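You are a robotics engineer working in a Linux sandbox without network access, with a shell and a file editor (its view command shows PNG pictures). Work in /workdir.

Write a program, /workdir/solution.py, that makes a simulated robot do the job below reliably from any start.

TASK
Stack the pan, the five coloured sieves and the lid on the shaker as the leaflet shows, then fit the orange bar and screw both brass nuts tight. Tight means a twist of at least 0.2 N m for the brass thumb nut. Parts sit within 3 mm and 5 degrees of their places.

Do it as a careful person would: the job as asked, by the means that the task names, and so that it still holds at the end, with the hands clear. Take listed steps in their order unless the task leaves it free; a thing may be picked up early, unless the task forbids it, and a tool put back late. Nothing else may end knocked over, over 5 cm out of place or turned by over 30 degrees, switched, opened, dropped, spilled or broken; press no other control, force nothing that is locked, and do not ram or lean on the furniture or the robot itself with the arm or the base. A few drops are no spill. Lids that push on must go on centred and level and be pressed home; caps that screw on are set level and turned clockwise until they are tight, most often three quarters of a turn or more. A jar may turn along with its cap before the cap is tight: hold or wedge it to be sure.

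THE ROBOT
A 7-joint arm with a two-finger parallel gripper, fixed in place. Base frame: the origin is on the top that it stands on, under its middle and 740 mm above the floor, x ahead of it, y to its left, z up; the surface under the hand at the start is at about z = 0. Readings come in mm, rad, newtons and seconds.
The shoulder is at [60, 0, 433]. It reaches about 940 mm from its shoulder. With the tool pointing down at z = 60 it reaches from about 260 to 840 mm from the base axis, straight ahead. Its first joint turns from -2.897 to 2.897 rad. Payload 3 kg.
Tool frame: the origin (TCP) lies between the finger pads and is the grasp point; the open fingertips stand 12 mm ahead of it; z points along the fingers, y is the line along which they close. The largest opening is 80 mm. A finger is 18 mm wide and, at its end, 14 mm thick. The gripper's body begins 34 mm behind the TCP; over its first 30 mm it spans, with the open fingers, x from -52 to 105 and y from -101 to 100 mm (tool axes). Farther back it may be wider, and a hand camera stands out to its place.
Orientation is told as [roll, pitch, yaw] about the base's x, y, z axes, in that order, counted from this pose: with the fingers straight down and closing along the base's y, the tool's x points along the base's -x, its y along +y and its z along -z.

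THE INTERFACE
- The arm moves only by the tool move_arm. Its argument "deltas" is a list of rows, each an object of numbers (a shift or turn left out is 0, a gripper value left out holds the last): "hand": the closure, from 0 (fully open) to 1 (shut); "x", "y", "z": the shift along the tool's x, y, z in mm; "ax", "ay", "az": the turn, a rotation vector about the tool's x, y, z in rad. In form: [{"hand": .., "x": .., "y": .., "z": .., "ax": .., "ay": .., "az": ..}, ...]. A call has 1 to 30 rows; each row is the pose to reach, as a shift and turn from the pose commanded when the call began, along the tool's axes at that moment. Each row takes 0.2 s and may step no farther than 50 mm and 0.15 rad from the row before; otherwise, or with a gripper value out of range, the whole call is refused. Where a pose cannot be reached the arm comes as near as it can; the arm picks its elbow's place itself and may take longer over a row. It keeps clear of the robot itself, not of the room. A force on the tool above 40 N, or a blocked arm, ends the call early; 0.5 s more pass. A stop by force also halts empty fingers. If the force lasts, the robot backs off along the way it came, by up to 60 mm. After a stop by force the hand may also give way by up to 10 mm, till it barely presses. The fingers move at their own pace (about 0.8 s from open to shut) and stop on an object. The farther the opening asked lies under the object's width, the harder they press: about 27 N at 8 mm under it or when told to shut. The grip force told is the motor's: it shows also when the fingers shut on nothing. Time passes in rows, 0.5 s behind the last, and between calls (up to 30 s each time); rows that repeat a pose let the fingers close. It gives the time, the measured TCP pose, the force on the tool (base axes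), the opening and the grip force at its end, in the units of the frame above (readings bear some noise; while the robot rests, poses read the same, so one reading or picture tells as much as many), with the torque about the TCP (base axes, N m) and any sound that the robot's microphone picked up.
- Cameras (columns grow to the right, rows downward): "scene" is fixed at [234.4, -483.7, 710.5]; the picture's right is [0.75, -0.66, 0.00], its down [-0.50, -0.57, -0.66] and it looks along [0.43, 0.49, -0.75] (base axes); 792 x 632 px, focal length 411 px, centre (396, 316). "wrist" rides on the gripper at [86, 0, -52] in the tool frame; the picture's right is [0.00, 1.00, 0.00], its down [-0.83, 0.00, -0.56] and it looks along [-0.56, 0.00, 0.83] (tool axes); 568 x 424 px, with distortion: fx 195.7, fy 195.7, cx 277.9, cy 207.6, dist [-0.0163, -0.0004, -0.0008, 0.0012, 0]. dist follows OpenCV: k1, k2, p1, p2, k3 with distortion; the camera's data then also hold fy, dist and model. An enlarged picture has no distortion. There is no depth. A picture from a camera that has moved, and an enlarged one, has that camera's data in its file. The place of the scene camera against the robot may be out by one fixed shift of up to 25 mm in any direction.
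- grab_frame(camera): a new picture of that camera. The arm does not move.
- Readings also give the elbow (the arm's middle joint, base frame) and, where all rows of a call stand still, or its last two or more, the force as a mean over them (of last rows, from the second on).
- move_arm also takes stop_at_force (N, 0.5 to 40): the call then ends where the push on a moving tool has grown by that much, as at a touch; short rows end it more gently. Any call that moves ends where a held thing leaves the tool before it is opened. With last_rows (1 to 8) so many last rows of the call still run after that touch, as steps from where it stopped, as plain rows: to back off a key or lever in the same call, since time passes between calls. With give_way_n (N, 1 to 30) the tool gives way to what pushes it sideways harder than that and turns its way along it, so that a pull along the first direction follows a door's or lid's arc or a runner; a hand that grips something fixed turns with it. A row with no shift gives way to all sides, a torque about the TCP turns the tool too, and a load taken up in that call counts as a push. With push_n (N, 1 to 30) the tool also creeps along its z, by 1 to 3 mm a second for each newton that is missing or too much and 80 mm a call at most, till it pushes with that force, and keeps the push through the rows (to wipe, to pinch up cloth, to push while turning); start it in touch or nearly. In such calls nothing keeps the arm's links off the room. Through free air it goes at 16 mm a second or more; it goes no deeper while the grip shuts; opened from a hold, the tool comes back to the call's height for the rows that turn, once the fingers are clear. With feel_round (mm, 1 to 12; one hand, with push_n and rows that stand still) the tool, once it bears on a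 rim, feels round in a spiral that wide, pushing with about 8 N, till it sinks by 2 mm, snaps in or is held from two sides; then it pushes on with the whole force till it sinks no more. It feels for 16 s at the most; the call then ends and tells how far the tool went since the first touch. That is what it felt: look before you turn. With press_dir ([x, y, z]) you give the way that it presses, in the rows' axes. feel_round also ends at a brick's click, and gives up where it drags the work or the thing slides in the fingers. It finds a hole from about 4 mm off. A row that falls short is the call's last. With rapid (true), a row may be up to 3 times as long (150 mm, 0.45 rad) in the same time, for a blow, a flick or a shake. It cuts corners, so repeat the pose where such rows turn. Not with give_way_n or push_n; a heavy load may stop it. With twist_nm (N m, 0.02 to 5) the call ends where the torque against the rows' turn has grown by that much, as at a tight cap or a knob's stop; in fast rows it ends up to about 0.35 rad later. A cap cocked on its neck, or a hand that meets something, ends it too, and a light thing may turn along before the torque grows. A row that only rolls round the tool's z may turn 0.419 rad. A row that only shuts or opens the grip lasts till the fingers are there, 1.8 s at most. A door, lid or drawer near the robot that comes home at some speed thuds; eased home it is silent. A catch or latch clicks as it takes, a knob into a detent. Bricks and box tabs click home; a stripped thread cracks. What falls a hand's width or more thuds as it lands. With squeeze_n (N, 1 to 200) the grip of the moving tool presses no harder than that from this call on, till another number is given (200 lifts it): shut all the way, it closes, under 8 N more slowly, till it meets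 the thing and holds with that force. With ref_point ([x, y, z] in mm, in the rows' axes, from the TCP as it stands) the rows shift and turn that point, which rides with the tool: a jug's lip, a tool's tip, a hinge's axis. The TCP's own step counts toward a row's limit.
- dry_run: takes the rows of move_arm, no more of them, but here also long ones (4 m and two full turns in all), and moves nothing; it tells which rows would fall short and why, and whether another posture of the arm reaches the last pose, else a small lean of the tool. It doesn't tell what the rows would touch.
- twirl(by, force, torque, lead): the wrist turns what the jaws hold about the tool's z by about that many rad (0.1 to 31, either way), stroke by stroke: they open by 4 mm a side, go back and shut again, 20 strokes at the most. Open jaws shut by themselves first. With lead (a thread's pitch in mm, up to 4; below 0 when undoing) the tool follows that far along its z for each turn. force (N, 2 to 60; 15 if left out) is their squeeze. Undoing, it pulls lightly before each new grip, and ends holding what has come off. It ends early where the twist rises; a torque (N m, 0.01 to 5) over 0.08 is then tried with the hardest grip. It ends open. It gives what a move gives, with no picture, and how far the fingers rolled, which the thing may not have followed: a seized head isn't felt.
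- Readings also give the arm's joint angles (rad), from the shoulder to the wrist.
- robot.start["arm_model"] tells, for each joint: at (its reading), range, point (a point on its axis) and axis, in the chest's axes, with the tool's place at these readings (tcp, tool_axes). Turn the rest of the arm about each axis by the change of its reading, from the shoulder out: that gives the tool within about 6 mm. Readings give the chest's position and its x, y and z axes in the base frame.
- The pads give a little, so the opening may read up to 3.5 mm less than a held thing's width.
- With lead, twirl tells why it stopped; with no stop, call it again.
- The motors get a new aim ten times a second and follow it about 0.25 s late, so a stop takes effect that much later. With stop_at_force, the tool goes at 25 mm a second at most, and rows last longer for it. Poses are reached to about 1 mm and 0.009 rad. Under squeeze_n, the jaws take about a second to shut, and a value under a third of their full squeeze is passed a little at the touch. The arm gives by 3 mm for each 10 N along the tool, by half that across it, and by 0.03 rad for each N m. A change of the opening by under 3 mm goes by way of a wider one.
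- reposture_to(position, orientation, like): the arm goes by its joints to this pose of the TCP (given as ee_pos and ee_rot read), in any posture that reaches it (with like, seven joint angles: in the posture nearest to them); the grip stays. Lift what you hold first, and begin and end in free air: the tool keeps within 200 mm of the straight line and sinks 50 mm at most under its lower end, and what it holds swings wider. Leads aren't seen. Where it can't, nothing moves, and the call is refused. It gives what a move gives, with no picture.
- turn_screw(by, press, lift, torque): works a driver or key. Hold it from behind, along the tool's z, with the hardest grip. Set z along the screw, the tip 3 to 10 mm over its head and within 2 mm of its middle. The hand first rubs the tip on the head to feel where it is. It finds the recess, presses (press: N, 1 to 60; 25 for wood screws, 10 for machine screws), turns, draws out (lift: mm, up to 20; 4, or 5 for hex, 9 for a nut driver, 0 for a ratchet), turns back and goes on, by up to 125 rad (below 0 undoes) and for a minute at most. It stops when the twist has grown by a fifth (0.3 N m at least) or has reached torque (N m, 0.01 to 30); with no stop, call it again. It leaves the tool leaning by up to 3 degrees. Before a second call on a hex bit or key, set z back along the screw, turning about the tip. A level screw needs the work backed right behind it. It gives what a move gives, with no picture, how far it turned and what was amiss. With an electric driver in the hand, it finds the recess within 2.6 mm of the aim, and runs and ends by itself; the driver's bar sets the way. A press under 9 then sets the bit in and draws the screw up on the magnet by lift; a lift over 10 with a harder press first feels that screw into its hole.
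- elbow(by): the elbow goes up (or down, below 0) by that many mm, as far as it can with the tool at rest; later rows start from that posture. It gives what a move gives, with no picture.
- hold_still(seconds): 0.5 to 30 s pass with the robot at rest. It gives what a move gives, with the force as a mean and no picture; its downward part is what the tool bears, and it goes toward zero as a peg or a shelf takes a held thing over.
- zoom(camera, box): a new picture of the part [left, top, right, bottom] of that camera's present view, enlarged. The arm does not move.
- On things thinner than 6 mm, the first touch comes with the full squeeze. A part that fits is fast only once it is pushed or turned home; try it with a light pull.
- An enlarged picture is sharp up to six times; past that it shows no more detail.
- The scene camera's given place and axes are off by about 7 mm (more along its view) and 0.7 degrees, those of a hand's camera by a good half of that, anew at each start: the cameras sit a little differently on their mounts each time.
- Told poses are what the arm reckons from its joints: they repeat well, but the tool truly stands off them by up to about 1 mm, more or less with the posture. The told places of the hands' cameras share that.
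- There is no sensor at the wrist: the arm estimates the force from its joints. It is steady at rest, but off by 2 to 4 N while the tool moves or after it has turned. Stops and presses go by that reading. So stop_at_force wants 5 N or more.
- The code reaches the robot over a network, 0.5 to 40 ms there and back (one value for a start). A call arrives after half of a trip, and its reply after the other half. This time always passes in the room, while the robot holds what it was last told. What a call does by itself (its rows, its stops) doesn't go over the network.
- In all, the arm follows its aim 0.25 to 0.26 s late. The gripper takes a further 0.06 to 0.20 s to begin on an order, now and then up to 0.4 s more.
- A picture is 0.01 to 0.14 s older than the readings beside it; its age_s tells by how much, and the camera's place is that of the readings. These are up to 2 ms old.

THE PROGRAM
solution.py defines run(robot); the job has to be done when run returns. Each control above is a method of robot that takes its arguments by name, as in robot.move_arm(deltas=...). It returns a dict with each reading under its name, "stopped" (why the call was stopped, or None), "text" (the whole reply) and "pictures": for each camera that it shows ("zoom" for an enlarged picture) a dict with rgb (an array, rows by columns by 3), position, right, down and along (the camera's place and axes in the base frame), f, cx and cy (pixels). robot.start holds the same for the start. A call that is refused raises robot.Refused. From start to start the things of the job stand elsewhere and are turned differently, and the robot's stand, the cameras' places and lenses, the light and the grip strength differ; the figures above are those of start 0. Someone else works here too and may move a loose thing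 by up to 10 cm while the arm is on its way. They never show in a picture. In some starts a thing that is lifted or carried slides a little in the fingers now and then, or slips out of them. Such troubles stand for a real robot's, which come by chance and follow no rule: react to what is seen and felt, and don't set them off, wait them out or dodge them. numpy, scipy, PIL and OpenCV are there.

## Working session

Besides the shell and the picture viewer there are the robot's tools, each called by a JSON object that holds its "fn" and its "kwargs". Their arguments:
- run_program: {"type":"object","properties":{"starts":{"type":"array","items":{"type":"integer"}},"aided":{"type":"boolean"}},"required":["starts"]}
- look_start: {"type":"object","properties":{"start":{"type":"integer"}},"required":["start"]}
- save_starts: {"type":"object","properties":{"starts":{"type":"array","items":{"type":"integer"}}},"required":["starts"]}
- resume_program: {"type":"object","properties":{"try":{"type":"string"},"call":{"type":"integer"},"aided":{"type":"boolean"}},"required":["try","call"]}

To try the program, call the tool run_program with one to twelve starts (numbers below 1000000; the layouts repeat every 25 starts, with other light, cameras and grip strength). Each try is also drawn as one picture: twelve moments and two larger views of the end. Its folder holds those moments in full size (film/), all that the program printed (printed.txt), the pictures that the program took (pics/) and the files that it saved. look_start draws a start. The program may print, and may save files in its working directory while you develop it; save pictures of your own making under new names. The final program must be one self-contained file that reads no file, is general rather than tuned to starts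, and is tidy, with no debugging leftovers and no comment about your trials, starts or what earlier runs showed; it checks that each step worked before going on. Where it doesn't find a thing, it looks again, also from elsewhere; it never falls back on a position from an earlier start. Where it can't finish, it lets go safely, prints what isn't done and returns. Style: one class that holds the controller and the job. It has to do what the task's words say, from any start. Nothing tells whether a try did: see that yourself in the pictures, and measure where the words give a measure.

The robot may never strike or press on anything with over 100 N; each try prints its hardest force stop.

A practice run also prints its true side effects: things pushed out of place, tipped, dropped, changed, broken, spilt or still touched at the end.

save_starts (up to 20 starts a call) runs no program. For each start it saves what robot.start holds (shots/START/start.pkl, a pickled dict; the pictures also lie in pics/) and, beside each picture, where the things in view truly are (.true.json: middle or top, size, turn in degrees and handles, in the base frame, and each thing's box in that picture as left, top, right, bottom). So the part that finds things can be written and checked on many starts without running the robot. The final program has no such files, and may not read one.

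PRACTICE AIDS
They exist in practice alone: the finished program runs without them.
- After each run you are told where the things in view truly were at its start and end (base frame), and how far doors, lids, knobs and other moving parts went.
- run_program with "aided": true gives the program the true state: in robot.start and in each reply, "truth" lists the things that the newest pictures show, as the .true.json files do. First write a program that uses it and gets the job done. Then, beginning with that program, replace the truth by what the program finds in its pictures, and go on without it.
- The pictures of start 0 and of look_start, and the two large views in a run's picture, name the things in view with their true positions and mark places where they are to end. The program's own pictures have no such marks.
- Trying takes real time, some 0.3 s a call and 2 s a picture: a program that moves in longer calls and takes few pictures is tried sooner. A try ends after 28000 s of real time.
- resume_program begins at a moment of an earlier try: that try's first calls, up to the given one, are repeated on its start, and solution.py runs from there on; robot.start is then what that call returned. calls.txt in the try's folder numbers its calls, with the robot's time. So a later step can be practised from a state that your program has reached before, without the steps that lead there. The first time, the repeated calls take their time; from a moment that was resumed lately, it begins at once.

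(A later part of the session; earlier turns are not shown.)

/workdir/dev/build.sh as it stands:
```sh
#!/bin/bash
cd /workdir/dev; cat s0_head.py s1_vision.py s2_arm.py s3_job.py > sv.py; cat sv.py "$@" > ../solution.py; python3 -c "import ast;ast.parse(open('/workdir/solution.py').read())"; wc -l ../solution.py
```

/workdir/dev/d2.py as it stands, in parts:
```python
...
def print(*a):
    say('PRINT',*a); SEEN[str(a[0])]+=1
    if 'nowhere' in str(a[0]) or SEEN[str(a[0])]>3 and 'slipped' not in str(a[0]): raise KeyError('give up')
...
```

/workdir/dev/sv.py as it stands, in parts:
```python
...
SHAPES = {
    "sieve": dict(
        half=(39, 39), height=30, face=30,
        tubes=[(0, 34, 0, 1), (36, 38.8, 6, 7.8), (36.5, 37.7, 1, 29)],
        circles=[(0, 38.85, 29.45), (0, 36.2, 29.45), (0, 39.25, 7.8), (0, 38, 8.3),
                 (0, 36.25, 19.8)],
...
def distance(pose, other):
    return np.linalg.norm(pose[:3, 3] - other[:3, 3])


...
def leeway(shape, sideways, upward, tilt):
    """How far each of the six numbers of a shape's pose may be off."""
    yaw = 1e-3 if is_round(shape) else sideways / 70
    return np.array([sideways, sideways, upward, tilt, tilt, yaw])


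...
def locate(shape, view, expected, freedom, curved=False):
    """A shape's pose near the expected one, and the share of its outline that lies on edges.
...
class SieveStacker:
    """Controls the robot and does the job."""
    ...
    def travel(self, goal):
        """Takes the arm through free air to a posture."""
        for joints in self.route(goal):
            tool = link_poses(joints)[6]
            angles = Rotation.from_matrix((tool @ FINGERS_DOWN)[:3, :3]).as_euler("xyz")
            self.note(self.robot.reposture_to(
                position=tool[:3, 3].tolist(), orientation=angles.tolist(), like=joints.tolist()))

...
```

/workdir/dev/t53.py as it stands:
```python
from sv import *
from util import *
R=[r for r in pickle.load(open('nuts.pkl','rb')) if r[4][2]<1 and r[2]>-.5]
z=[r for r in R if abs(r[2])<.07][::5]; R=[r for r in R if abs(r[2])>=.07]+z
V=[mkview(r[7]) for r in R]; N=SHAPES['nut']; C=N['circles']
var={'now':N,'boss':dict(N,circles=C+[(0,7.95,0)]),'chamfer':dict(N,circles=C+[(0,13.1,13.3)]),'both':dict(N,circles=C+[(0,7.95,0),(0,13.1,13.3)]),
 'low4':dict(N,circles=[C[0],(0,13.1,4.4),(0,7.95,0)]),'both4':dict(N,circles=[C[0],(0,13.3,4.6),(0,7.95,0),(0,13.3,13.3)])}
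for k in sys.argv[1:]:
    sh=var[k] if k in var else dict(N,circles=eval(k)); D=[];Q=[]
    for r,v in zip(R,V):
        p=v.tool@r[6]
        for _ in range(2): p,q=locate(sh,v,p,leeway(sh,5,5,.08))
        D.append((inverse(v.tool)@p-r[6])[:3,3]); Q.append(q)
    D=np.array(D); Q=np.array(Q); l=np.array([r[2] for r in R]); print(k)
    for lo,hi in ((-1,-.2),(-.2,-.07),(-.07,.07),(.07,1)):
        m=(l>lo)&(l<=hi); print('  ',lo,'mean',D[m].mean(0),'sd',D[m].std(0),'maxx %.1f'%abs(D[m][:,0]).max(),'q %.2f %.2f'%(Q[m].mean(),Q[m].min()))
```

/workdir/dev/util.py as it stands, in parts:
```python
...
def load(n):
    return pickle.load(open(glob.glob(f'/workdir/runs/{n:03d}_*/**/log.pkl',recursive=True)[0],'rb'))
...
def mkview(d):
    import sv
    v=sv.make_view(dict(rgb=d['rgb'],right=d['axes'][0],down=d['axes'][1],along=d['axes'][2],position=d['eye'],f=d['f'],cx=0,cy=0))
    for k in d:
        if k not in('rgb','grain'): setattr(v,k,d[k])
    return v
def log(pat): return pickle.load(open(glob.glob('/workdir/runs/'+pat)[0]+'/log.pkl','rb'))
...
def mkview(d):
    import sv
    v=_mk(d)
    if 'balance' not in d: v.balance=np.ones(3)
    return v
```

```bash
cd /workdir/dev; (python3 t53.py "[(0,12.44,14),(0,13.1,4.6),(0,8,0)]" "[(0,12.44,14),(0,13.1,4.6),(0,8,-.1)]" > o0.txt 2>&1 & python3 t53.py "[(0,12.5,14),(0,13.1,4.65),(0,8,0)]" "[(0,12.5,14),(0,13.0,4.5),(0,8,0)]" > o1.txt 2>&1; wait); cat o0.txt o1.txt
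```

```text
[(0,12.44,14),(0,13.1,4.6),(0,8,0)]
   -1 mean [ 0.62 -0.13 -0.39] sd [0.29 0.25 0.19] maxx 1.0 q 0.88 0.84
   -0.2 mean [ 0.4  -0.07 -0.06] sd [0.29 0.27 0.23] maxx 1.2 q 0.94 0.92
   -0.07 mean [ 0.26 -0.15  0.05] sd [0.32 0.47 0.28] maxx 0.8 q 0.93 0.86
   0.07 mean [-0.06 -0.09  0.09] sd [0.31 0.35 0.31] maxx 0.8 q 0.90 0.81
[(0,12.44,14),(0,13.1,4.6),(0,8,-.1)]
   -1 mean [ 0.21 -0.13 -0.14] sd [0.3  0.26 0.2 ] maxx 0.6 q 0.87 0.83
   -0.2 mean [ 0.08 -0.08  0.12] sd [0.31 0.27 0.23] maxx 1.0 q 0.94 0.91
   -0.07 mean [ 0.07 -0.15  0.15] sd [0.34 0.47 0.28] maxx 1.1 q 0.93 0.86
   0.07 mean [-0.06 -0.09  0.09] sd [0.31 0.35 0.31] maxx 0.8 q 0.90 0.81
[(0,12.5,14),(0,13.1,4.65),(0,8,0)]
   -1 mean [ 0.6  -0.13 -0.38] sd [0.3  0.25 0.2 ] maxx 1.0 q 0.87 0.83
   -0.2 mean [ 0.4  -0.07 -0.04] sd [0.3  0.27 0.22] maxx 1.3 q 0.93 0.89
   -0.07 mean [ 0.28 -0.15  0.07] sd [0.31 0.47 0.28] maxx 0.8 q 0.92 0.87
   0.07 mean [-0.08 -0.1   0.17] sd [0.28 0.35 0.3 ] maxx 0.8 q 0.91 0.80
[(0,12.5,14),(0,13.0,4.5),(0,8,0)]
   -1 mean [ 0.62 -0.12 -0.38] sd [0.29 0.25 0.19] maxx 1.0 q 0.89 0.84
   -0.2 mean [ 0.39 -0.07 -0.04] sd [0.31 0.27 0.23] maxx 1.3 q 0.94 0.91
   -0.07 mean [ 0.24 -0.15  0.09] sd [0.32 0.46 0.29] maxx 0.8 q 0.92 0.87
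   0.07 mean [-0.05 -0.1   0.16] sd [0.36 0.35 0.31] maxx 0.8 q 0.91 0.82
```

```bash
cd /workdir/dev; cp s3_job.py s3_v055.py; cp s0_head.py s0_v055.py; cat > t54.py <<'EOF'
# reposture timing from logs: consecutive pictures aren't enough, so use the planned joints of single-leg trips
from sv import *
from util import *
N=SHAPES['nut']; M=dict(N,circles=[(0,12.44,14),(0,13.1,4.6),(0,8,-.1)]); G={}
for f in sorted(glob.glob('../runs/05[34]*/log.pkl'))[int(sys.argv[1])::2]:
    S,L=pickle.load(open(f,'rb'))
    for d in L:
        if d.get('name')=='nut' and d['quality']>.6 and d['tag'][0] in('examine','deliver','gauge'):
            v=mkview(d); o=[]
            for sh in (N,M):
                if d['tag'][0]!='examine': sh=dict(sh,holes=[])
                p,q=locate(sh,v,d['pose'] if d['tag'][0]=='examine' else d['expected'],leeway(sh,*d.get('args',(6,3,.05))[:3])); o+=[q,p]
            G.setdefault('/'.join(d['tag'][:2]),[]).append([o[0],o[2],*(o[3]-o[1])[:3,3]])
for k,X in G.items(): X=np.array(X); print(k,len(X),'mean',X.mean(0),'min',X.min(0),'max',X.max(0)[2:])
EOF
(python3 t54.py 0 > o0.txt 2>&1 & python3 t54.py 1 > o1.txt 2>&1; wait); cat o0.txt o1.txt
cat > e57.py <<'EOF'


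def run(robot):
    s=SieveStacker(robot); t=[0]; n=s.note
    def note(r,**k): t.append(r['time_s']); return n(r,**k)
    s.note=note; s.route=lambda g:[g]; sign=1
    for j,ds in ((0,(.02,.05,.1,.15,.2,.4,.8)),(1,(-.1,-.3)),(6,(.5,1.5))):
        sign=1
        for d in ds:
            a=s.tool; s.travel(s.joints+np.eye(7)[j]*d*sign); sign=-sign; print(j,d,'%.0f mm %.2f s'%(distance(a,s.tool),t[-1]-t[-2]),end='; ')
EOF
./build.sh e57.py
```

```text
examine/examine 26 mean [ 0.9   0.89 -0.02  0.05 -0.08] min [ 0.79  0.77 -0.17 -0.1  -0.19] max [ 0.06  0.19 -0.01]
deliver 24 mean [ 0.85  0.85 -0.03  0.02 -0.07] min [ 0.76  0.73 -0.17 -0.13 -0.13] max [ 0.09  0.11 -0.03]
gauge/tighten 24 mean [ 0.85  0.84 -0.05  0.04 -0.07] min [ 0.81  0.81 -0.11 -0.06 -0.12] max [-0.02  0.1  -0.04]
examine/examine 67 mean [ 0.8   0.78  0.18 -0.13 -0.1 ] min [ 0.49  0.4  -4.69 -3.17 -4.66] max [4.34 3.83 3.  ]
deliver 24 mean [ 0.86  0.85 -0.02  0.03 -0.06] min [ 0.79  0.76 -0.14 -0.08 -0.12] max [0.07 0.13 0.01]
gauge/tighten 24 mean [ 0.84  0.84 -0.04  0.01 -0.05] min [ 0.75  0.74 -0.09 -0.06 -0.09] max [ 0.02  0.08 -0.01]
1633 ../solution.py
```

{"fn": "resume_program", "kwargs": {"try": "055_start450", "call": 0}}

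```text
refused: call: 1 to 398 in that try
```

{"fn": "run_program", "kwargs": {"starts": [450], "aided": true}}

```text
start 450: the program ran to its end; ended at 14 s after 11 calls; force stops 0; side effects: none; picture: runs/057_start450/film.png
truly, at the start (base frame, mm): sieve pan middle [783.0, -360.0, 15.0], turned -37.0 degrees; blue sieve middle [342.0, -127.0, 15.0], turned -66.0 degrees; green sieve middle [471.0, -380.0, 15.0], turned 76.0 degrees; yellow sieve middle [466.0, -35.0, 15.0], turned -47.0 degrees; red sieve middle [368.0, -300.0, 15.0], turned -70.0 degrees; black sieve middle [359.0, 67.0, 15.0], turned -6.0 degrees; sieve lid middle [684.0, -278.0, 14.0], turned -150.0 degrees; clamp bar middle [587.0, -116.0, 6.0], turned -73.0 degrees; brass thumb nut middle [592.0, -399.0, 7.0], turned -113.0 degrees; brass thumb nut middle [630.0, -445.0, 7.0], turned -101.0 degrees
truly, at the end (base frame, mm): sieve pan middle [783.0, -360.0, 15.0], turned -37.0 degrees; blue sieve middle [342.0, -127.0, 15.0], turned -66.0 degrees; green sieve middle [471.0, -380.0, 15.0], turned 76.0 degrees; yellow sieve middle [466.0, -35.0, 15.0], turned -47.0 degrees; red sieve middle [368.0, -300.0, 15.0], turned -70.0 degrees; black sieve middle [359.0, 67.0, 15.0], turned -6.0 degrees; sieve lid middle [684.0, -278.0, 14.0], turned -150.0 degrees; clamp bar middle [587.0, -116.0, 6.0], turned -73.0 degrees; sieve leaflet middle [715.0, 40.0, 133.0], turned -41.0 degrees
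0 0.02 9 mm 0.90 s; 0 0.05 21 mm 0.80 s; 0 0.1 41 mm 0.90 s; 0 0.15 63 mm 1.00 s; 0 0.2 83 mm 1.10 s; 0 0.4 166 mm 1.30 s; 0 0.8 324 mm 2.00 s; 1 -0.1 42 mm 0.90 s; 1 -0.3 125 mm 1.20 s; 6 0.5 0 mm 1.40 s; 6 1.5 1 mm 2.70 s;
```

```bash
cd /workdir/dev && ./build.sh && wc -l s*_*.py ../solution.py && cat s0_head.py
```

```text
1623 ../solution.py
   271 s0_head.py
   268 s0_v052.py
   270 s0_v053.py
   271 s0_v054.py
   271 s0_v055.py
   458 s1_v047.py
   458 s1_v052.py
   465 s1_v054.py
   465 s1_vision.py
   145 s2_arm.py
   145 s2_v054.py
   742 s3_job.py
   544 s3_v026.py
   663 s3_v030.py
   704 s3_v038.py
   723 s3_v045.py
   724 s3_v046.py
   735 s3_v052.py
   738 s3_v053.py
   741 s3_v054.py
   742 s3_v055.py
  1623 ../solution.py
 12166 total
"""Builds the sieve stack on the shaker and clamps it with the bar and the two nuts.

Lengths are in mm and angles in rad. A pose is a 4 x 4 matrix in the base frame. A part's own
frame has its origin in the middle of its foot, with z pointing up through it.
"""
import itertools
from collections import Counter
from contextlib import suppress
from functools import cache
from types import SimpleNamespace

import cv2
import numpy as np
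from scipy.sparse.csgraph import dijkstra
from scipy.spatial.distance import cdist
from scipy.spatial.transform import Rotation

# ------------------------------------------------------------------------------------- the kit

STACK = ("pan", "blue", "green", "yellow", "red", "black", "lid")  # as on the leaflet, bottom up
SEAT_Z = 36.0        # top of the shaker's mat
NEST_PITCH = 24.0    # height that each nested sieve adds
ROD_X = 74.0         # each rod's distance from the shaker's middle
BAR_Z = 208.0        # the rods' shoulders
NUT_Z = 220.0        # top of the fitted bar
STUD_TOP = 237.0
THREAD_START = 227.5  # a nut slips down the stud this far before its thread takes
THREAD_PITCH = 1.25
NUT_TORQUE = 0.2     # N m
LEAFLET_WIDTH, LEAFLET_HEIGHT, LEAFLET_LEAN = 420.0, 297.0, 0.47
LEAST_QUALITY = 0.55  # share of a shape's outline that must lie on edges for it to count as seen
MAP_STEP = 4

# Each part's hue (degrees), saturation and brightness compared with that of bare steel, in a
# picture that is balanced so that the wooden bench has this colour.
BENCH_COLOUR = (174, 138, 96)
STEEL_BRIGHTNESS = 150
COLOURS = {"pan": (0, 0, 1.1), "blue": (227, 0.6, 1.41), "green": (127, 0.49, 1.21),
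           "yellow": (47, 0.65, 1.65), "red": (4, 0.69, 1.45), "black": (0, 0, 0.53),
           "lid": (0, 0, 0.5), "bar": (21, 0.66, 1.33), "nut": (35, 0.8, 0.88)}

# The solid: tubes (inner radius, outer radius, bottom, top) and boxes (half x, half y, top).
# Its clear edges: circles, holes and the underside's circles (x, radius, z), frames (half x,
# half y, z) and the flanks of posts (x, radius, bottom, top); face is the height of the clearest.
# paint and steel: circles along which its colour and its bare steel show. grips: where the
# fingertips go (x, y, z); there the part is width thick and the fingers open to gape.
# overlap: how far it sinks into its seat.
SHAPES = {
    "sieve": dict(
        half=(39, 39), height=30, face=30,
        tubes=[(0, 34, 0, 1), (36, 38.8, 6, 7.8), (36.5, 37.7, 1, 29)],
        circles=[(0, 38.85, 29.45), (0, 36.2, 29.45), (0, 39.25, 7.8), (0, 38, 8.3),
                 (0, 36.25, 19.8)],
        paint=[(0, 37.5, 30), (0, 36.2, 24.5)], steel=[(0, 24, 7), (0, 36.2, 14)],
        grips=[(0, 37, 15), (0, -37, 15)], width=3, gape=22, overlap=6),
    "lid": dict(
        half=(39, 39), height=27, face=9,
        tubes=[(0, 34, 0, 6), (0, 38.5, 6, 8.6), (0, 11.5, 9, 26.5)],
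        circles=[(0, 38.7, 8.7), (0, 11.7, 26.7), (0, 11.9, 8.85)],
        paint=[(0, 6, 27)],
        grips=[(0, 0, 12)], width=23.5, gape=40, overlap=6),
    "nut": dict(
        half=(13.5, 13.5), height=14, face=14,
        tubes=[(4.3, 7.8, 0, 4), (4.3, 12.3, 4, 14)],
        circles=[(0, 12.44, 14), (0, 13.1, 4.7)], holes=[(0, 4.14, 14)],
        underside=[(0, 4.14, 0), (0, 7.95, 0), (0, 12.44, 4), (0, 13.1, 13.3)],
        posts=[(0, 13.25, 5.5, 12.5), (0, 7.95, 0.5, 3.5)],
        paint=[(0, 8.5, 14), (0, 13, 9), (0, 10.5, 4)],
        grips=[(0, 0, 2.5)], width=25.5, gape=37, overlap=STUD_TOP - THREAD_START),
    "bar": dict(
        half=(90, 12), height=12, face=12,
        boxes=[(90, 12, 12)], frames=[(90, 12, 0), (90, 12, 12)],
        circles=[], holes=[(x, 4.65, 12) for x in (-ROD_X, ROD_X)],
        paint=[(x, 7, 12) for x in (-50, 0, 50)],
        grips=[(x, 0, 2.5) for x in (0, -30, 30)], width=24, gape=35, overlap=STUD_TOP - BAR_Z),
    "shaker": dict(
        boxes=[(87.5, 45.5, 34.5)], tubes=[(36.3, 40.7, 35, 40.5)], frames=[(88, 46, 35)],
        circles=[(0, 41.05, 41), (0, 36.1, 41)] + [
            (x, radius, z) for x in (-ROD_X, ROD_X) for radius, z in ((7, BAR_Z), (3, STUD_TOP))],
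        posts=[(x, radius, bottom, top) for x in (-ROD_X, ROD_X)
               for radius, bottom, top in ((6.95, 150, 203), (3.97, 214, 234))]),
}

# ------------------------------------------------------------------------------------ geometry


def shift(x=0.0, y=0.0, z=0.0):
    pose = np.eye(4)
    pose[:3, 3] = x, y, z
    return pose


def turn(x=0.0, y=0.0, z=0.0):
    """The pose that turns by this rotation vector."""
    pose = np.eye(4)
    pose[:3, :3] = cv2.Rodrigues(np.array([x, y, z], float))[0]
    return pose


FINGERS_DOWN = turn(y=np.pi)
inverse = np.linalg.inv


def apply(pose, points):
    return np.asarray(points) @ pose[:3, :3].T + pose[:3, 3]


def unit(vectors):
    return vectors / (np.linalg.norm(vectors, axis=-1, keepdims=True) + 1e-12)


def nudged(pose, step):
    """The pose after a shift and a turn (six numbers) along its own axes."""
    return pose @ shift(*step[:3]) @ turn(*step[3:])


def step_between(start, end):
    """The six numbers that nudge one pose into the other."""
    change = inverse(start) @ end
    return np.r_[change[:3, 3], Rotation.from_matrix(change[:3, :3]).as_rotvec()]


def distance(pose, other):
    return np.linalg.norm(pose[:3, 3] - other[:3, 3])


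def tilt_of(pose):
    return np.arccos(np.clip(pose[2, 2], -1, 1))


def yaw_of(pose):
    return np.arctan2(pose[1, 0] - pose[0, 1], pose[0, 0] + pose[1, 1])


def levelled(pose, z):
    """The pose set upright at this height."""
    return shift(pose[0, 3], pose[1, 3], z) @ turn(z=yaw_of(pose))


def ring(radius, z, count, x=0.0):
    angles = np.arange(count) * 2 * np.pi / count
    return np.c_[x + radius * np.cos(angles), radius * np.sin(angles), np.full(count, z)]


def lattice(*axes):
    """Every combination of the values given for each axis, as rows."""
    return np.stack(np.meshgrid(*axes, indexing="ij"), -1).reshape(-1, len(axes)).astype(float)


def span(half, step):
    """Values from -half to half, zero among them, at most step apart."""
    return np.linspace(-half, half, 2 * int(np.ceil(half / step)) + 1)


def balls_at(points, radius):
    return np.c_[points, np.full(len(points), radius)]


# --------------------------------------------------------------------------------------- parts


# How a part may rest on a surface. Only the nut is apt to tumble.
UPRIGHT = np.eye(4)
ON_ITS_SIDE = shift(z=13.5) @ turn(y=np.pi / 2) @ shift(z=-9)
UPSIDE_DOWN = shift(z=14) @ turn(y=np.pi)
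HOVER = 50.0  # how far above a part the hand stops to look at it
LEANS = (0, 0.15, -0.15, 0.3, -0.3, 0.45, -0.42, 0.6, 0.8)  # any more, and the hand meets the bench


def form_of(name):
    return name if name in SHAPES else "sieve"


def make_part(name, pose, doubt=0.0, rest=UPRIGHT):
    return SimpleNamespace(name=name, shape=SHAPES[form_of(name)], pose=pose, doubt=doubt,
                           rest=rest)


def footing(part):
    """The pose of the surface that a part rests on."""
    return part.pose @ inverse(part.rest)


def is_round(shape):
    return "frames" not in shape


def same_looks(shape, rest=UPRIGHT):
    """The turns about the vertical after which a resting shape takes up the same room."""
    count = 24 if is_round(shape) and abs(rest[2, 2]) > 0.5 else 2
    return [turn(z=2 * np.pi * i / count) for i in range(count)]


def leeway(shape, sideways, upward, tilt):
    """How far each of the six numbers of a shape's pose may be off."""
    yaw = 1e-3 if is_round(shape) else sideways / 70
    return np.array([sideways, sideways, upward, tilt, tilt, yaw])


def sits_at(pose, target, play=2.5):
    """Whether a measured pose, if there is one, is the target's, to within play in height."""
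    if pose is None:
        return False
    x, y, z = apply(inverse(target.pose), pose[:3, 3])
    return np.hypot(x, y) < 2.8 and abs(z) + np.hypot(*pose[2, :2] * target.shape["half"]) < play


def covers(part, point, margin):
    """Whether a point lies over or under a part."""
    (x, y, _), (length, width) = apply(inverse(part.pose), point), part.shape["half"]
    return np.hypot(max(abs(x) - length + width, 0), y) < width + margin


def distinct(sightings):
    """The least doubtful sighting of each part. What looks like a nut on the bar is its hole."""
    parts = []
    for part in sorted(sightings, key=lambda sighting: (sighting.name == "nut", sighting.doubt)):
        if not any(covers(other, part.pose[:3, 3], 9) for other in parts):
            parts.append(part)
    return parts


def fingertips_at(x, y, z, lean=0.0):
    """The tool pose, leaning about the line that the fingers close along, with their tips at z."""
    return shift(x, y, z + 12 * np.cos(lean) + 9 * abs(np.sin(lean))) @ FINGERS_DOWN @ turn(y=lean)


def approaches(part, places, cost):
    """The ways of bringing the fingertips down to some places at a part; squarely costs least."""
    base, ways = footing(part), []
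    tips = lattice([-9, 9], np.array([-1, 1]) * (part.shape["gape"] / 2 + 14), 12)
    for place, lean in itertools.product(places, LEANS):
        hover, work = (base @ place @ fingertips_at(0, 0, z, lean) for z in (HOVER, 0))
        if apply(work, tips)[:, 2].min() > 1:
            slant = tilt_of(inverse(part.pose) @ work @ FINGERS_DOWN)
            ways.append((cost + 20 * slant * (3 + slant), [hover, work]))
    return ways


def handholds(part):
    """Where the fingertips may go to draw a part along the bench, and how far they are open.

    They press on its top or reach into it; a far sieve is hooked by one finger of the open hand.
    """
    if form_of(part.name) == "sieve":
        hook = shift(0, 32, 27.5) @ turn(x=-0.24) @ shift(0, 40)
        return [([shift(z=23)], 0), ([hook, hook @ turn(z=np.pi)], 80)]
    return [([shift(z=part.shape["height"])], 0)]


def bulk(part):
    """A part's upper faces as balls (x, y, z, radius)."""
    shape = part.shape
    points = [lattice(span(x - 2, 12), span(y - 2, 25), top - 2)
              for x, y, top in shape.get("boxes", ())]
    points += [ring(outer - 2, top - 2, int(8 + outer / 2.5))
               for _, outer, _, top in shape.get("tubes", ())[-2:]]
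    points.append(ring(shape["half"][1] / 2, 2, 6))
    return balls_at(apply(part.pose, np.concatenate(points)), 2.5)


def shaker_bulk(pose):
    """The shaker's base with its knob (either way round), feet, rods and studs, as balls."""
    balls = np.concatenate([
        lattice(span(87, 10), span(45, 15), SEAT_Z - 8, 8), [(60, -52, 17, 9), (-60, 52, 17, 9)],
        lattice([-104, 104], span(6, 6), 0, 7),
        lattice([-ROD_X, ROD_X], 0, np.arange(BAR_Z - 4, SEAT_Z, -6), 7.5),
        lattice([-ROD_X, ROD_X], 0, np.arange(STUD_TOP - 3, BAR_Z, -5), 4.5)])
    return np.c_[apply(pose, balls[:, :3]), balls[:, 3]]
```

```bash
cd /workdir/dev && cat s2_arm.py
```

```text
# ------------------------------------------------------------------------------------- the arm

SHOULDER = np.array([60.0, 0.0, 433.0])
# Each link's offset along x, its offset along z and the sine of its twist.
LINKS = [(0, 0, 0), (0, 0, -1), (0, 316, 1), (82.5, 0, 1), (-82.5, 384, -1), (0, 0, 1),
         (88, 207, 1)]
JOINT_SIGNS = np.array([1, 1, 1, -1, 1, -1, 1])
JOINT_ZEROS = np.array([0, 0, 0, 0, 0, np.pi, np.pi])
JOINT_LOW = np.array([-2.78, -1.65, -2.78, 0.62, -2.78, -0.50, -3.55])
JOINT_HIGH = np.array([2.78, 1.65, 2.78, 2.99, 2.78, 3.05, 1.98])

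# The arm's bulk: (link, low corner, high corner, rounding of the edges along z).
ARM_BLOCKS = [
    (6, (-22, -102, -100), (22, 102, -34), 8),     # gripper body
    (6, (-52, -17, -92), (-20, 17, -38), 0),       # its plug
    (6, (70, -13, -76), (105, 13, -36), 0),        # camera
    (6, (20, -6, -104), (75, 6, -56), 0),          # its bracket
    (6, (-44, -44, -290), (44, 44, -100), 44),     # flange
    (6, (-32, -90, -145), (32, 0, -100), 8),
    (6, (-8, 0, -128), (8, 104, -100), 0),
    (5, (-53, -55, -130), (53, 55, 61), 53),       # wrist
    (5, (0, -55, -49), (64, 74, 56), 0),
    (4, (-48, 39, -170), (48, 131, 6), 30),        # forearm
    (4, (-62, -62, -330), (62, 82, -150), 62),
    (3, (-64, -64, -120), (64, 64, 120), 64),      # elbow
]
# The robot's own plate, column and post, as balls (x, y, z, radius).
STAND = np.concatenate([
    lattice([-190, 135], np.arange(-140, 231, 10), 95, 7),
    lattice(np.arange(-190, 136, 10), [-140, 230], 95, 7),
    lattice(60, 0, np.arange(130, 420, 30), 75),
    lattice(-145, 185, np.arange(120, 900, 40), 40)])


def finger_blocks(opening):
    """The fingers' bulk, listed like the arm's."""
    blocks = []
    for thickness, back, front in ((15, -6, 12), (24, -34, -6)):
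        near, far = opening / 2, opening / 2 + thickness
        blocks += [(6, (-10, near, back), (10, far, front), 0),
                   (6, (-10, -far, back), (10, -near, front), 0)]
    return blocks


def link_pose(index, angle):
    along_x, along_z, sin_twist = LINKS[index]
    cos_twist, cos, sin = 1 - abs(sin_twist), np.cos(angle), np.sin(angle)
    pose = np.zeros(np.shape(angle) + (4, 4))
    pose[..., 0, 0], pose[..., 0, 1] = cos, -sin
    pose[..., 1, 0], pose[..., 1, 1] = sin * cos_twist, cos * cos_twist
    pose[..., 2, 0], pose[..., 2, 1] = sin * sin_twist, cos * sin_twist
    pose[..., 2] = 0, -sin_twist, cos_twist, 0
    pose[..., 3] = along_x, -along_z * sin_twist, along_z * cos_twist, 1
    return pose


def link_poses(joints):
    """The poses of the seven links (the last is the tool's), for one posture or many."""
    angles = JOINT_SIGNS * joints + JOINT_ZEROS
    poses = [shift(*SHOULDER)]
    for index in range(7):
        poses.append(poses[-1] @ link_pose(index, angles[..., index]))
    return np.array(poses[1:])


def within_range(joints):
    return bool(((joints > JOINT_LOW) & (joints < JOINT_HIGH)).all())


def postures(tool, swing):
    """The elbow-up postures that reach a tool pose with the wrist swung so far round the tool."""
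    shoulder = apply(inverse(tool), SHOULDER)
    t7 = swing - np.arctan2(-shoulder[1], -shoulder[0])
    wrist = tool @ inverse(link_pose(6, t7))
    x, y, z = apply(inverse(wrist), SHOULDER)
    upper, crank, fore = LINKS[2][1], LINKS[3][0], LINKS[4][1]
    a, b = np.hypot(upper, crank), np.hypot(fore, crank)
    cos_elbow = (a * a + b * b - x * x - y * y - z * z) / (2 * a * b)
    if abs(cos_elbow) > 1:
        return []
    t4 = np.arccos(cos_elbow) - np.pi - np.arctan(crank / upper) - np.arctan(crank / fore)
    sin_wrist = (crank * np.sin(t4) - upper * np.cos(t4) - fore) / np.hypot(x, y)
    if abs(sin_wrist) > 1:
        return []
    found, middle = [], (JOINT_LOW + JOINT_HIGH) / 2
    for bend in (np.arcsin(sin_wrist), np.pi - np.arcsin(sin_wrist)):
        t6 = bend - np.arctan2(y, x)
        t5 = np.arctan2(z, x * np.cos(t6) - y * np.sin(t6))
        arm = wrist @ inverse(link_pose(3, t4) @ link_pose(4, t5) @ link_pose(5, t6))
        for side in (1, -1):
            angles = [np.arctan2(side * arm[1, 2], side * arm[0, 2]), side * tilt_of(arm),
                      np.arctan2(side * arm[2, 1], -side * arm[2, 0]), t4, t5, t6, t7]
            joints = (angles - JOINT_ZEROS) * JOINT_SIGNS
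            joints = (joints - middle + np.pi) % (2 * np.pi) - np.pi + middle
            if within_range(joints) and max(abs(joints[[2, 4]])) < 1.4:
                found.append(joints)
    return found


def follow(joints, goal):
    """The postures that the arm passes when its tool goes straight to the goal."""
    start = link_poses(joints)[6]
    step, passed = step_between(start, goal), []
    count = int(np.linalg.norm(step[:3]) / 15 + np.linalg.norm(step[3:]) / 0.1) + 1
    for share in np.r_[np.arange(1, count + 1) / count, 1]:
        links, aim = link_poses(joints), nudged(start, share * step)
        axes, places = links[:, :3, 2], links[:, :3, 3] / 1000
        jacobian = np.c_[np.cross(axes, places[6] - places), axes].T * JOINT_SIGNS
        error = step_between(links[6], aim).reshape(2, 3) @ links[6, :3, :3].T / [[1000], [1]]
        joints = joints + np.linalg.pinv(jacobian) @ error.ravel()
        passed.append(joints)
    return passed


def awkwardness(places, room):
    """How hard it is to get at things that lie at these places with so much room round them."""
    reach = np.linalg.norm(places[..., :2] - SHOULDER[:2], axis=-1)
    return abs(reach - 520) / 30 + np.maximum(70 - room, 0) / 4


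def make_body(opening, load=None):
    """The fingers' and the arm's blocks as arrays; load is the part in the hand."""
    blocks = [(*block, np.eye(4)) for block in finger_blocks(opening) + ARM_BLOCKS]
    if load is not None:
        (x, y), height = load.shape["half"], load.shape["height"]
        blocks.append((6, (-x, -y, 0), (x, y, height), y * is_round(load.shape), load.pose))
    links, low, high, rounding, poses = map(np.array, zip(*blocks))
    return SimpleNamespace(links=links, half=(high - low) / 2, rounding=rounding[:, None],
                           poses=poses @ [shift(*middle) for middle in (low + high) / 2])


def clearances(body, joints, balls, floor):
    """Each block's distance from the nearest ball (x, y, z, radius) or from the floor."""
    poses = link_poses(joints)[body.links] @ body.poses
    local = poses[:, :3, :3].transpose(0, 2, 1) @ (balls[:, :3].T - poses[:, :3, 3:])
    x, y, z = (abs(local) - body.half[..., None]).transpose(1, 0, 2)

    def past_corner(a, b):
        return np.sqrt(a.clip(0) ** 2 + b.clip(0) ** 2) + np.maximum(a, b).clip(None, 0)

    gaps = past_corner(past_corner(x + body.rounding, y + body.rounding) - body.rounding, z)
    lowest = poses[:, 2, 3] - (abs(poses[:, 2, :3]) * body.half).sum(1)
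    return np.minimum((gaps - balls[:, 3]).min(1), lowest - floor)
```

```bash
cd /workdir/dev && sed -n 1,380p s3_job.py
```

```text
# ------------------------------------------------------------------------------------- the job

Setback = RuntimeError  # a step didn't work out and may be tried again
ATTEMPTS = 12
FIRM_GRIP, LIGHT_GRIP = 33, 15  # N
STROKE_START = -3.3     # the last joint's angle at which each stroke on a nut begins
SWINGS = (0, 0.15, -0.15, 0.3, -0.3, 0.5, -0.5, 0.75, -0.75)
# Tool places (x, y, z, yaw) in the shaker's frame from which the wrist camera overlooks the bench.
LOOKOUTS = [(0, -100, 420, 1.57), (60, 0, 330, 3.14), (0, 60, 400, -1.9), (0, 0, 330, 0.3)]


class SieveStacker:
    """Controls the robot and does the job."""

    def __init__(self, robot):
        self.robot = robot
        self.troubles = (Setback, robot.Refused, ValueError, cv2.error)
        self.held = None       # the part in the hand; its pose is in the tool frame
        self.loose = []        # the parts known to lie about
        self.fitted = []       # the parts that sit in their places
        self.shunned = []      # postures that were tried in vain
        self.last_seat = None  # the seat where a part may have been left
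        self.shaker = None
        self.drift = np.zeros(2)  # how far the stack's axis is off for each mm below the studs
        self.fixtures = STAND  # balls that the arm must keep clear of
        self.leaflet = self.clutter = np.zeros((0, 4))
        self.balance = np.ones(3)
        self.note(robot.start)
        self.lens = make_view(robot.start["pictures"]["wrist"])
        self.mount = self.told_mount = inverse(self.tool) @ camera_pose(self.lens)

    # --- moving

    def note(self, reply, may_stop=False):
        """Keeps a reply's readings and tells whether the call was stopped."""
        self.tool = shift(*reply["ee_pos"])
        self.tool[:3, :3] = Rotation.from_euler("xyz", reply["ee_rot"]).as_matrix()
        self.tool = self.tool @ FINGERS_DOWN
        self.joints = np.array(reply["joint angles"])
        self.opening = reply["gripper_width"]
        self.twist = reply["ft_torque"][2]
        stopped = reply["stopped"]
        if self.held and (self.opening < 0.5 or "left the tool" in (stopped or "")):
            name, self.held = self.held.name, None
            raise Setback(f"the {name} slipped out of the fingers")
        if stopped and not may_stop:
            raise Setback(stopped)
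        return bool(stopped)

    def move(self, goal, pace=25.0, **guard):
        """Takes the tool straight to the goal, pace mm a row; tells whether the guard ended it."""
        step = step_between(self.tool, goal)
        count = min(30, int(max(np.linalg.norm(step[:3]) / pace,
                                np.linalg.norm(step[3:]) * 200 / pace)) + 1)
        rows = [dict(zip(("x", "y", "z", "ax", "ay", "az"), (step * i / count).tolist()))
                for i in range(1, count + 1)]
        stopped = self.note(self.robot.move_arm(deltas=rows, **guard), may_stop=bool(guard))
        if not stopped and distance(self.tool, goal) > 12:
            raise Setback("the arm fell short of its goal")
        return stopped

    def ease_down(self, goal):
        """Comes down to the goal in stages, each of which corrects the error of the last."""
        for height in (10, 6, 3, 0):
            if self.move(shift(z=height) @ goal, pace=4, stop_at_force=9):
                raise Setback("the hand met something on its way down")

    def roll(self, angle, sink=0.0):
        """Rolls the hand about its axis while it sinks by so much."""
        count = int(abs(angle) / 0.4) + 1
        rows = [{"az": angle * i / count, "z": sink * i / count} for i in range(1, count + 1)]
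        self.note(self.robot.move_arm(deltas=rows), may_stop=True)

    def set_fingers(self, opening, squeeze=200):
        rows = [{"hand": 1 - opening / 80}] * 3
        self.note(self.robot.move_arm(deltas=rows, squeeze_n=squeeze))

    def travel(self, goal):
        """Takes the arm through free air to a posture."""
        for joints in self.route(goal):
            tool = link_poses(joints)[6]
            angles = Rotation.from_matrix((tool @ FINGERS_DOWN)[:3, :3]).as_euler("xyz")
            self.note(self.robot.reposture_to(
                position=tool[:3, 3].tolist(), orientation=angles.tolist(), like=joints.tolist()))

    # --- planning

    def obstacles(self, apart_from=None):
        return np.concatenate([self.fixtures, self.leaflet] + [
            bulk(part) for part in self.loose + self.fitted if part is not apart_from])

    def judge(self, opening, apart_from=None):
        """A function that gives the cost of a path's nearness to things; too near is infinite."""
        body, balls = make_body(opening), self.obstacles(apart_from)
        is_finger = np.arange(len(body.links)) < 4
        floor, comfort = np.where(is_finger, -20, 0), np.where(is_finger, 10, 20)

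        def crowding(path):
            gaps = np.min([clearances(body, joints, balls, floor) for joints in path], 0)
            if gaps.min() < 2 or not within_range(np.array(path)):
                return np.inf
            near = cdist(self.clutter[:, :3], link_poses(path[0])[6:, :3, 3])[:, 0] < 140
            if near.any():
                gaps = np.minimum(gaps, clearances(body, path[0], self.clutter[near], floor))
            return ((comfort - gaps).clip(0) ** 2 / comfort).sum()

        return crowding

    def plan(self, ways, opening, apart_from=None):
        """The best of some ways, with the posture in which to begin it; None if none is clear.

        A way is a cost and the tool poses that lead in straight lines up to the work.
        """
        crowding, best = self.judge(opening, apart_from), SimpleNamespace(cost=np.inf)
        trials = [(cost + 10 * abs(swing), poses, swing)
                  for cost, poses in ways for swing in SWINGS]
        for least, poses, swing in sorted(trials, key=lambda trial: trial[0]):
            if least > best.cost - 1:
                break
            for joints in postures(poses[-1], swing):
                slack = np.minimum(joints - JOINT_LOW, JOINT_HIGH - joints)
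                cost = (least + abs(joints - self.joints).sum() / 2 + 6 * joints[2] ** 2
                        + 20 * (0.2 - slack).clip(0).sum())
                if cost + crowding([joints]) >= best.cost:
                    continue
                path = [joints]
                for pose in poses[-2::-1]:
                    path += follow(path[-1], pose)
                cost += crowding(path) + 2 * abs(np.diff(path, axis=0)).sum()
                cost += 40 * sum(abs(path[-1] - other).max() < 0.4 for other in self.shunned)
                if cost < best.cost and distance(link_poses(path[-1])[6], poses[0]) < 1:
                    best = SimpleNamespace(cost=cost, poses=poses, joints=path[-1])
        return best if best.cost < np.inf else None

    def waypoints(self, goal):
        """Postures through which the arm might go from where it is to the goal."""
        points = list(np.linspace(self.joints, goal, 5)[1:-1])
        for end in (self.joints, goal):
            tool = link_poses(end)[6]
            points += [joints for swing in SWINGS for joints in postures(tool, swing)]
            lifts = [(0, 0, z - tool[2, 3]) for z in (130, 220, 320) if z > tool[2, 3]]
            points += [follow(end, shift(*way) @ tool)[-1] for way in [*lifts, *ring(80, 20, 6)]]
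        if self.shaker is not None:
            for place in lattice(span(250, 125), [-240, -130, 0, 130], [110, 200, 320]):
                for joints in postures(self.shaker @ shift(*place) @ turn(z=2) @ FINGERS_DOWN, 0):
                    points += [np.r_[joints[:6], end[6]] for end in (self.joints, goal)]
        return [joints for joints in points if within_range(joints)]

    def leg_costs(self, nodes):
        """The cost of each leg between postures; a load is best carried low and over bare bench."""
        shares = np.linspace(0, 1, 7)[:, None, None, None]
        tools = link_poses(nodes[:, None] * (1 - shares) + nodes * shares)[6]
        places = tools[..., :3, 3]
        bow = np.linalg.norm(places - places[0] * (1 - shares) - places[-1] * shares, axis=-1)
        sag = np.minimum(places[0, ..., 2], places[-1, ..., 2]) - places[..., 2]
        risk = np.ones(bow.shape)
        if self.held:
            places = (tools @ self.held.pose[:, 3])[..., :3]
            x, y, z = np.moveaxis(apply(inverse(self.shaker), places), -1, 0)
            risk += z / 150 + 6 * ((abs(x) < 150) & (abs(y) < 110))
            for part in self.loose:
                risk += np.linalg.norm(places[..., :2] - part.pose[:2, 3], axis=-1) < 70
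        lengths = np.linalg.norm(np.diff(places, axis=0), axis=-1)
        costs = (lengths * (risk[1:] + risk[:-1]) / 2).sum(0) + 40 * cdist(nodes, nodes) + 150
        return np.where((bow.max(0) < 150) & (sag.max(0) < 35), costs, np.inf)

    def route(self, goal, retreat=0.1):
        """The postures by which the arm gets to the goal without touching anything.

        Where either end is close to something, the gap is to widen by retreat for each mm gone.
        """
        body, balls = make_body(self.opening, self.held), self.obstacles()

        def gaps(joints):
            return clearances(body, joints, balls, SHAPES["sieve"]["height"])

        def length(start, end):
            return np.linalg.norm((end - start) * [700, 700, 400, 500, 250, 250, 110])

        margins = [(end, gaps(end) - 3) for end in (self.joints, goal)]

        def is_clear(joints):
            needed = np.minimum(*(gap + retreat * length(end, joints) for end, gap in margins))
            return (gaps(joints) >= needed.clip(None, 16)).all()

        @cache
        def is_blocked(leg):
            start, end = nodes[list(leg)]
            passed = np.linspace(start, end, int(length(start, end) / 14) + 2)
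            return not all(map(is_clear, np.random.default_rng(0).permutation(passed)))

        nodes = np.array([self.joints, goal] + list(filter(is_clear, self.waypoints(goal))))
        costs = self.leg_costs(nodes)
        while True:
            totals, onward = dijkstra(costs, indices=1, return_predecessors=True)
            if np.isinf(totals[0]):
                break
            stops = [0]
            while stops[-1] != 1:
                stops.append(onward[stops[-1]])
            blocked = next(filter(is_blocked, zip(stops, stops[1:])), None)
            if blocked is None:
                return nodes[stops[1:]]
            costs[blocked] = costs[blocked[::-1]] = np.inf
        if retreat:
            return self.route(goal, retreat=0)
        self.shunned.append(goal)
        raise Setback("there is no clear way for the arm")

    def plan_delivery(self, shape, in_hand, seat):
        """How to bring a part in from the side, over its seat and down on it."""
        if tilt_of(in_hand @ FINGERS_DOWN) > 0.7:
            return None
        ways = []
        for spin, side in itertools.product(same_looks(shape), (-1, 1)):
            work = seat @ spin @ inverse(in_hand)
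            above = shift(z=max(30, shape["overlap"] + 18)) @ work
            gate = shift(*self.shaker[:3, 1] * side * 125) @ above
            behind = max(0, apply(inverse(self.shaker), gate[:3, 3])[1] + 125)
            ways.append((behind / 50, [gate, above, work]))
        return self.plan(ways, shape["gape"])

    def plan_grasp(self, part, seat, pull=(0, 0, 0)):
        """How to take hold of a part, if possible in a way that lets it go straight to its seat.

        pull: how far the part is to be shifted first.
        """
        moved, ways = make_part(part.name, shift(*pull) @ part.pose, rest=part.rest), []
        for x, y, z in part.shape["grips"]:
            delivery = self.plan_delivery(part.shape, inverse(fingertips_at(x, y, z)), seat)
            onward = min(delivery.cost, 40) if delivery else 40
            places = [spin @ shift(x, y, z) for spin in same_looks(part.shape, part.rest)]
            ways += approaches(moved, places, onward + abs(x) / 3)
        return self.plan(ways, part.shape["gape"], part)

    def plan_pull(self, part, pull):
        """How to bring the fingertips to one of a part's handholds and shift them from there."""
        length, width = part.shape["half"]
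        for holds, opening in handholds(part):
            ways = []
            for x, hold in itertools.product(span(length - width, 40), holds):
                places = [shift(x) @ turn(z=yaw) @ hold for yaw in span(3, 0.3)]
                ways += [(cost, [hover, work, pull @ work])
                         for cost, (hover, work) in approaches(part, places, abs(x) / 3)]
            way = self.plan(ways, opening, part)
            if way:
                way.opening, way.pull = opening, pull
                return way
        return None

    def plan_slide(self, part, seat):
        """How to draw a part along the bench to where it can be grasped."""
        own, things = bulk(part)[:, :2], np.concatenate([self.obstacles(part), self.clutter])
        options = []
        for direction in ring(1, 0, 24):
            pulls = direction * np.arange(0, 170, 15)[:, None]
            room = np.array([(cdist(own + pull[:2], things[:, :2]) - things[:, 3]).min()
                             for pull in pulls])
            is_clear = np.minimum.accumulate(room) > min(room[0] - 1, 10)
            costs = awkwardness(part.pose[:3, 3] + pulls, room) + pulls @ direction / 60
            options += list(zip(costs[is_clear], pulls[is_clear]))[1::2]
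        for _, pull in sorted(options, key=lambda option: option[0]):
            way = self.plan_grasp(part, seat, pull) and self.plan_pull(part, shift(*pull))
            if way:
                return way
        return None

    def free_spots(self, shape, near):
        """Places on the bare bench, with their costs, where a part is easy to get at."""
        spots = apply(self.shaker, lattice(span(260, 20), span(260, 20), 0))
        things = np.concatenate([self.obstacles(), self.clutter])
        room = cdist(spots[:, :2], things[:, :2]).min(1) - shape["half"][0]
        costs = awkwardness(spots, room) + np.linalg.norm(spots - near[:3, 3], axis=1) / 30
        return [(costs[i], shift(*spots[i])) for i in np.argsort(costs) if room[i] > 15]

    # --- looking

    def mounted(self, view, tool):
        view.tool = tool
        place_camera(view, tool @ self.mount)
        return view

    def enlarge(self, box):
        reply = self.robot.zoom(camera="wrist", box=[int(edge) for edge in box])
        view = make_view(reply["pictures"]["zoom"])
        tool = camera_pose(view) @ inverse(self.told_mount)
        tool[:3, 3] = self.tool[:3, 3]
        view.balance = self.balance
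        view.hand = [(np.array(low) - 1.0, np.array(high) + 1.0)
                     for _, low, high, _ in finger_blocks(self.opening) + ARM_BLOCKS[:1]]
        return self.mounted(view, tool)

    def look(self, points):
        """An enlarged wrist picture that takes in the points."""
        pixels = project(self.mounted(self.lens, self.tool), points)
        size = np.array(self.lens.rgb.shape[1::-1])
        low, high = pixels.min(0).clip(0, size), pixels.max(0).clip(0, size)
        half = size * np.clip(((high - low) / size).max(), 1 / 6, 1) / 2
        middle = ((low + high) / 2).clip(half, size - half)
        return self.enlarge(np.r_[middle - half, middle + half])

    def panorama(self):
        """A sharp picture of all that the wrist camera sees ahead of the fingers."""
        return stitched([self.enlarge([left, top, left + 190, top + 142])
                         for top in (0, 126) for left in (189, 11, 367)])

    def measure(self, name, expected, sideways, upward, tilt, on_studs=False, least=LEAST_QUALITY):
        """A part's pose, if a new picture shows it within this leeway of the expected one."""
        shape = SHAPES[form_of(name)]
        x, y = np.add(shape["half"], sideways)
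        view = self.look(apply(expected, lattice([-x, x], [-y, y], [0, shape["height"]])))
        pose, quality = locate(dict(shape, holes=[]) if on_studs else shape, view, expected,
                               leeway(shape, sideways, upward, tilt))
        return pose if quality > least else None

    def examine(self, part):
        """A part as a new picture shows it, if it lies in any way about where expected."""
        x, y = np.add(part.shape["half"], 12)
        view = self.look(apply(footing(part), lattice([-x, x], [-y, y], [0, 30])))
        part = scrutinize(part, view)
        like = identify(form_of(part.name), part.pose, view, self.unfitted())
        return part if part.doubt < 1 - LEAST_QUALITY and like and like.name == part.name else None

    def measure_held(self, on_studs=False):
        """Sees how the held part sits in the fingers."""
        for slide, tilt in ((5, 0.08), (12, 0.3), (18, 0.7)):
            pose = self.measure(self.held.name, self.tool @ self.held.pose, slide, slide, tilt,
                                on_studs)
            if pose is not None:
                self.held.pose = inverse(self.tool) @ pose
                return pose
            self.note(self.robot.hold_still(seconds=0.5))
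        self.held.doubt += 0.5
        raise Setback(f"the {self.held.name} can't be made out in the fingers")

    def visit(self, x, y, z, yaw, yaw_leeway=0.9):
        """Takes the hand to a place in the shaker's frame; tells whether it can get there."""
        place = self.shaker @ shift(x, y, z)
        way = self.plan([(12 * abs(extra), [place @ turn(z=yaw + extra) @ FINGERS_DOWN])
                         for extra in span(yaw_leeway, 0.15)], self.opening)
        if way:
            self.travel(way.joints)
        return bool(way)

    def seek_shaker(self):
        """Finds the shaker roughly, turning the arm to look round if need be."""
        scene = make_view(self.robot.grab_frame(camera="scene")["pictures"]["scene"])
        first = self.joints.copy()
        for swivel in (0, 0.7, -0.7, 1.4, -1.4):
            if swivel and within_range(first + np.eye(7)[0] * swivel):
                self.travel(first + np.eye(7)[0] * swivel)
            whole = self.enlarge([0, 0, *self.lens.rgb.shape[1::-1]])
            pose = find_shaker([whole, scene], np.zeros(3), 900)
            if pose is not None:
                return pose
        raise Setback("the shaker is nowhere to be seen")

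    def set_shaker(self, pose):
        """Takes a pose for the shaker's, turned so that the robot stands on its -y side."""
        self.shaker = levelled(pose, 0) @ turn(z=np.pi * (apply(inverse(pose), SHOULDER)[1] > 0))
        self.fixtures = np.concatenate([STAND, shaker_bulk(self.shaker)])

    def take_bearings(self):
        """Measures where the shaker stands and how the wrist camera sits on the hand."""
        self.set_shaker(self.seek_shaker())
        self.visit(*LOOKOUTS[0])
        view = self.look(apply(self.shaker, lattice([-110, 110], [-50, 50], [0, STUD_TOP])))
        closer = find_shaker([view], self.shaker[:3, 3], 180)
        if closer is not None:
            self.set_shaker(closer)
        views = [view]
        for x, rolls in ((-ROD_X, (-3.15, -1.58, 0, 1.57)), (ROD_X, (1.57, 0, -1.58, -3.15))):
            self.visit(x, 0, STUD_TOP + 38, yaw_of(inverse(self.shaker) @ self.tool @ FINGERS_DOWN))
            for angle in rolls:
                self.roll(angle - self.joints[6])
                extent = np.r_[ring(55, SEAT_Z, 8), ring(20, STUD_TOP, 8, x)]
                views.append(self.look(apply(self.shaker, extent)))
        result = calibrate(views, self.told_mount, self.shaker)
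        if result is None:
            raise Setback("the shaker can't be made out well enough")
```

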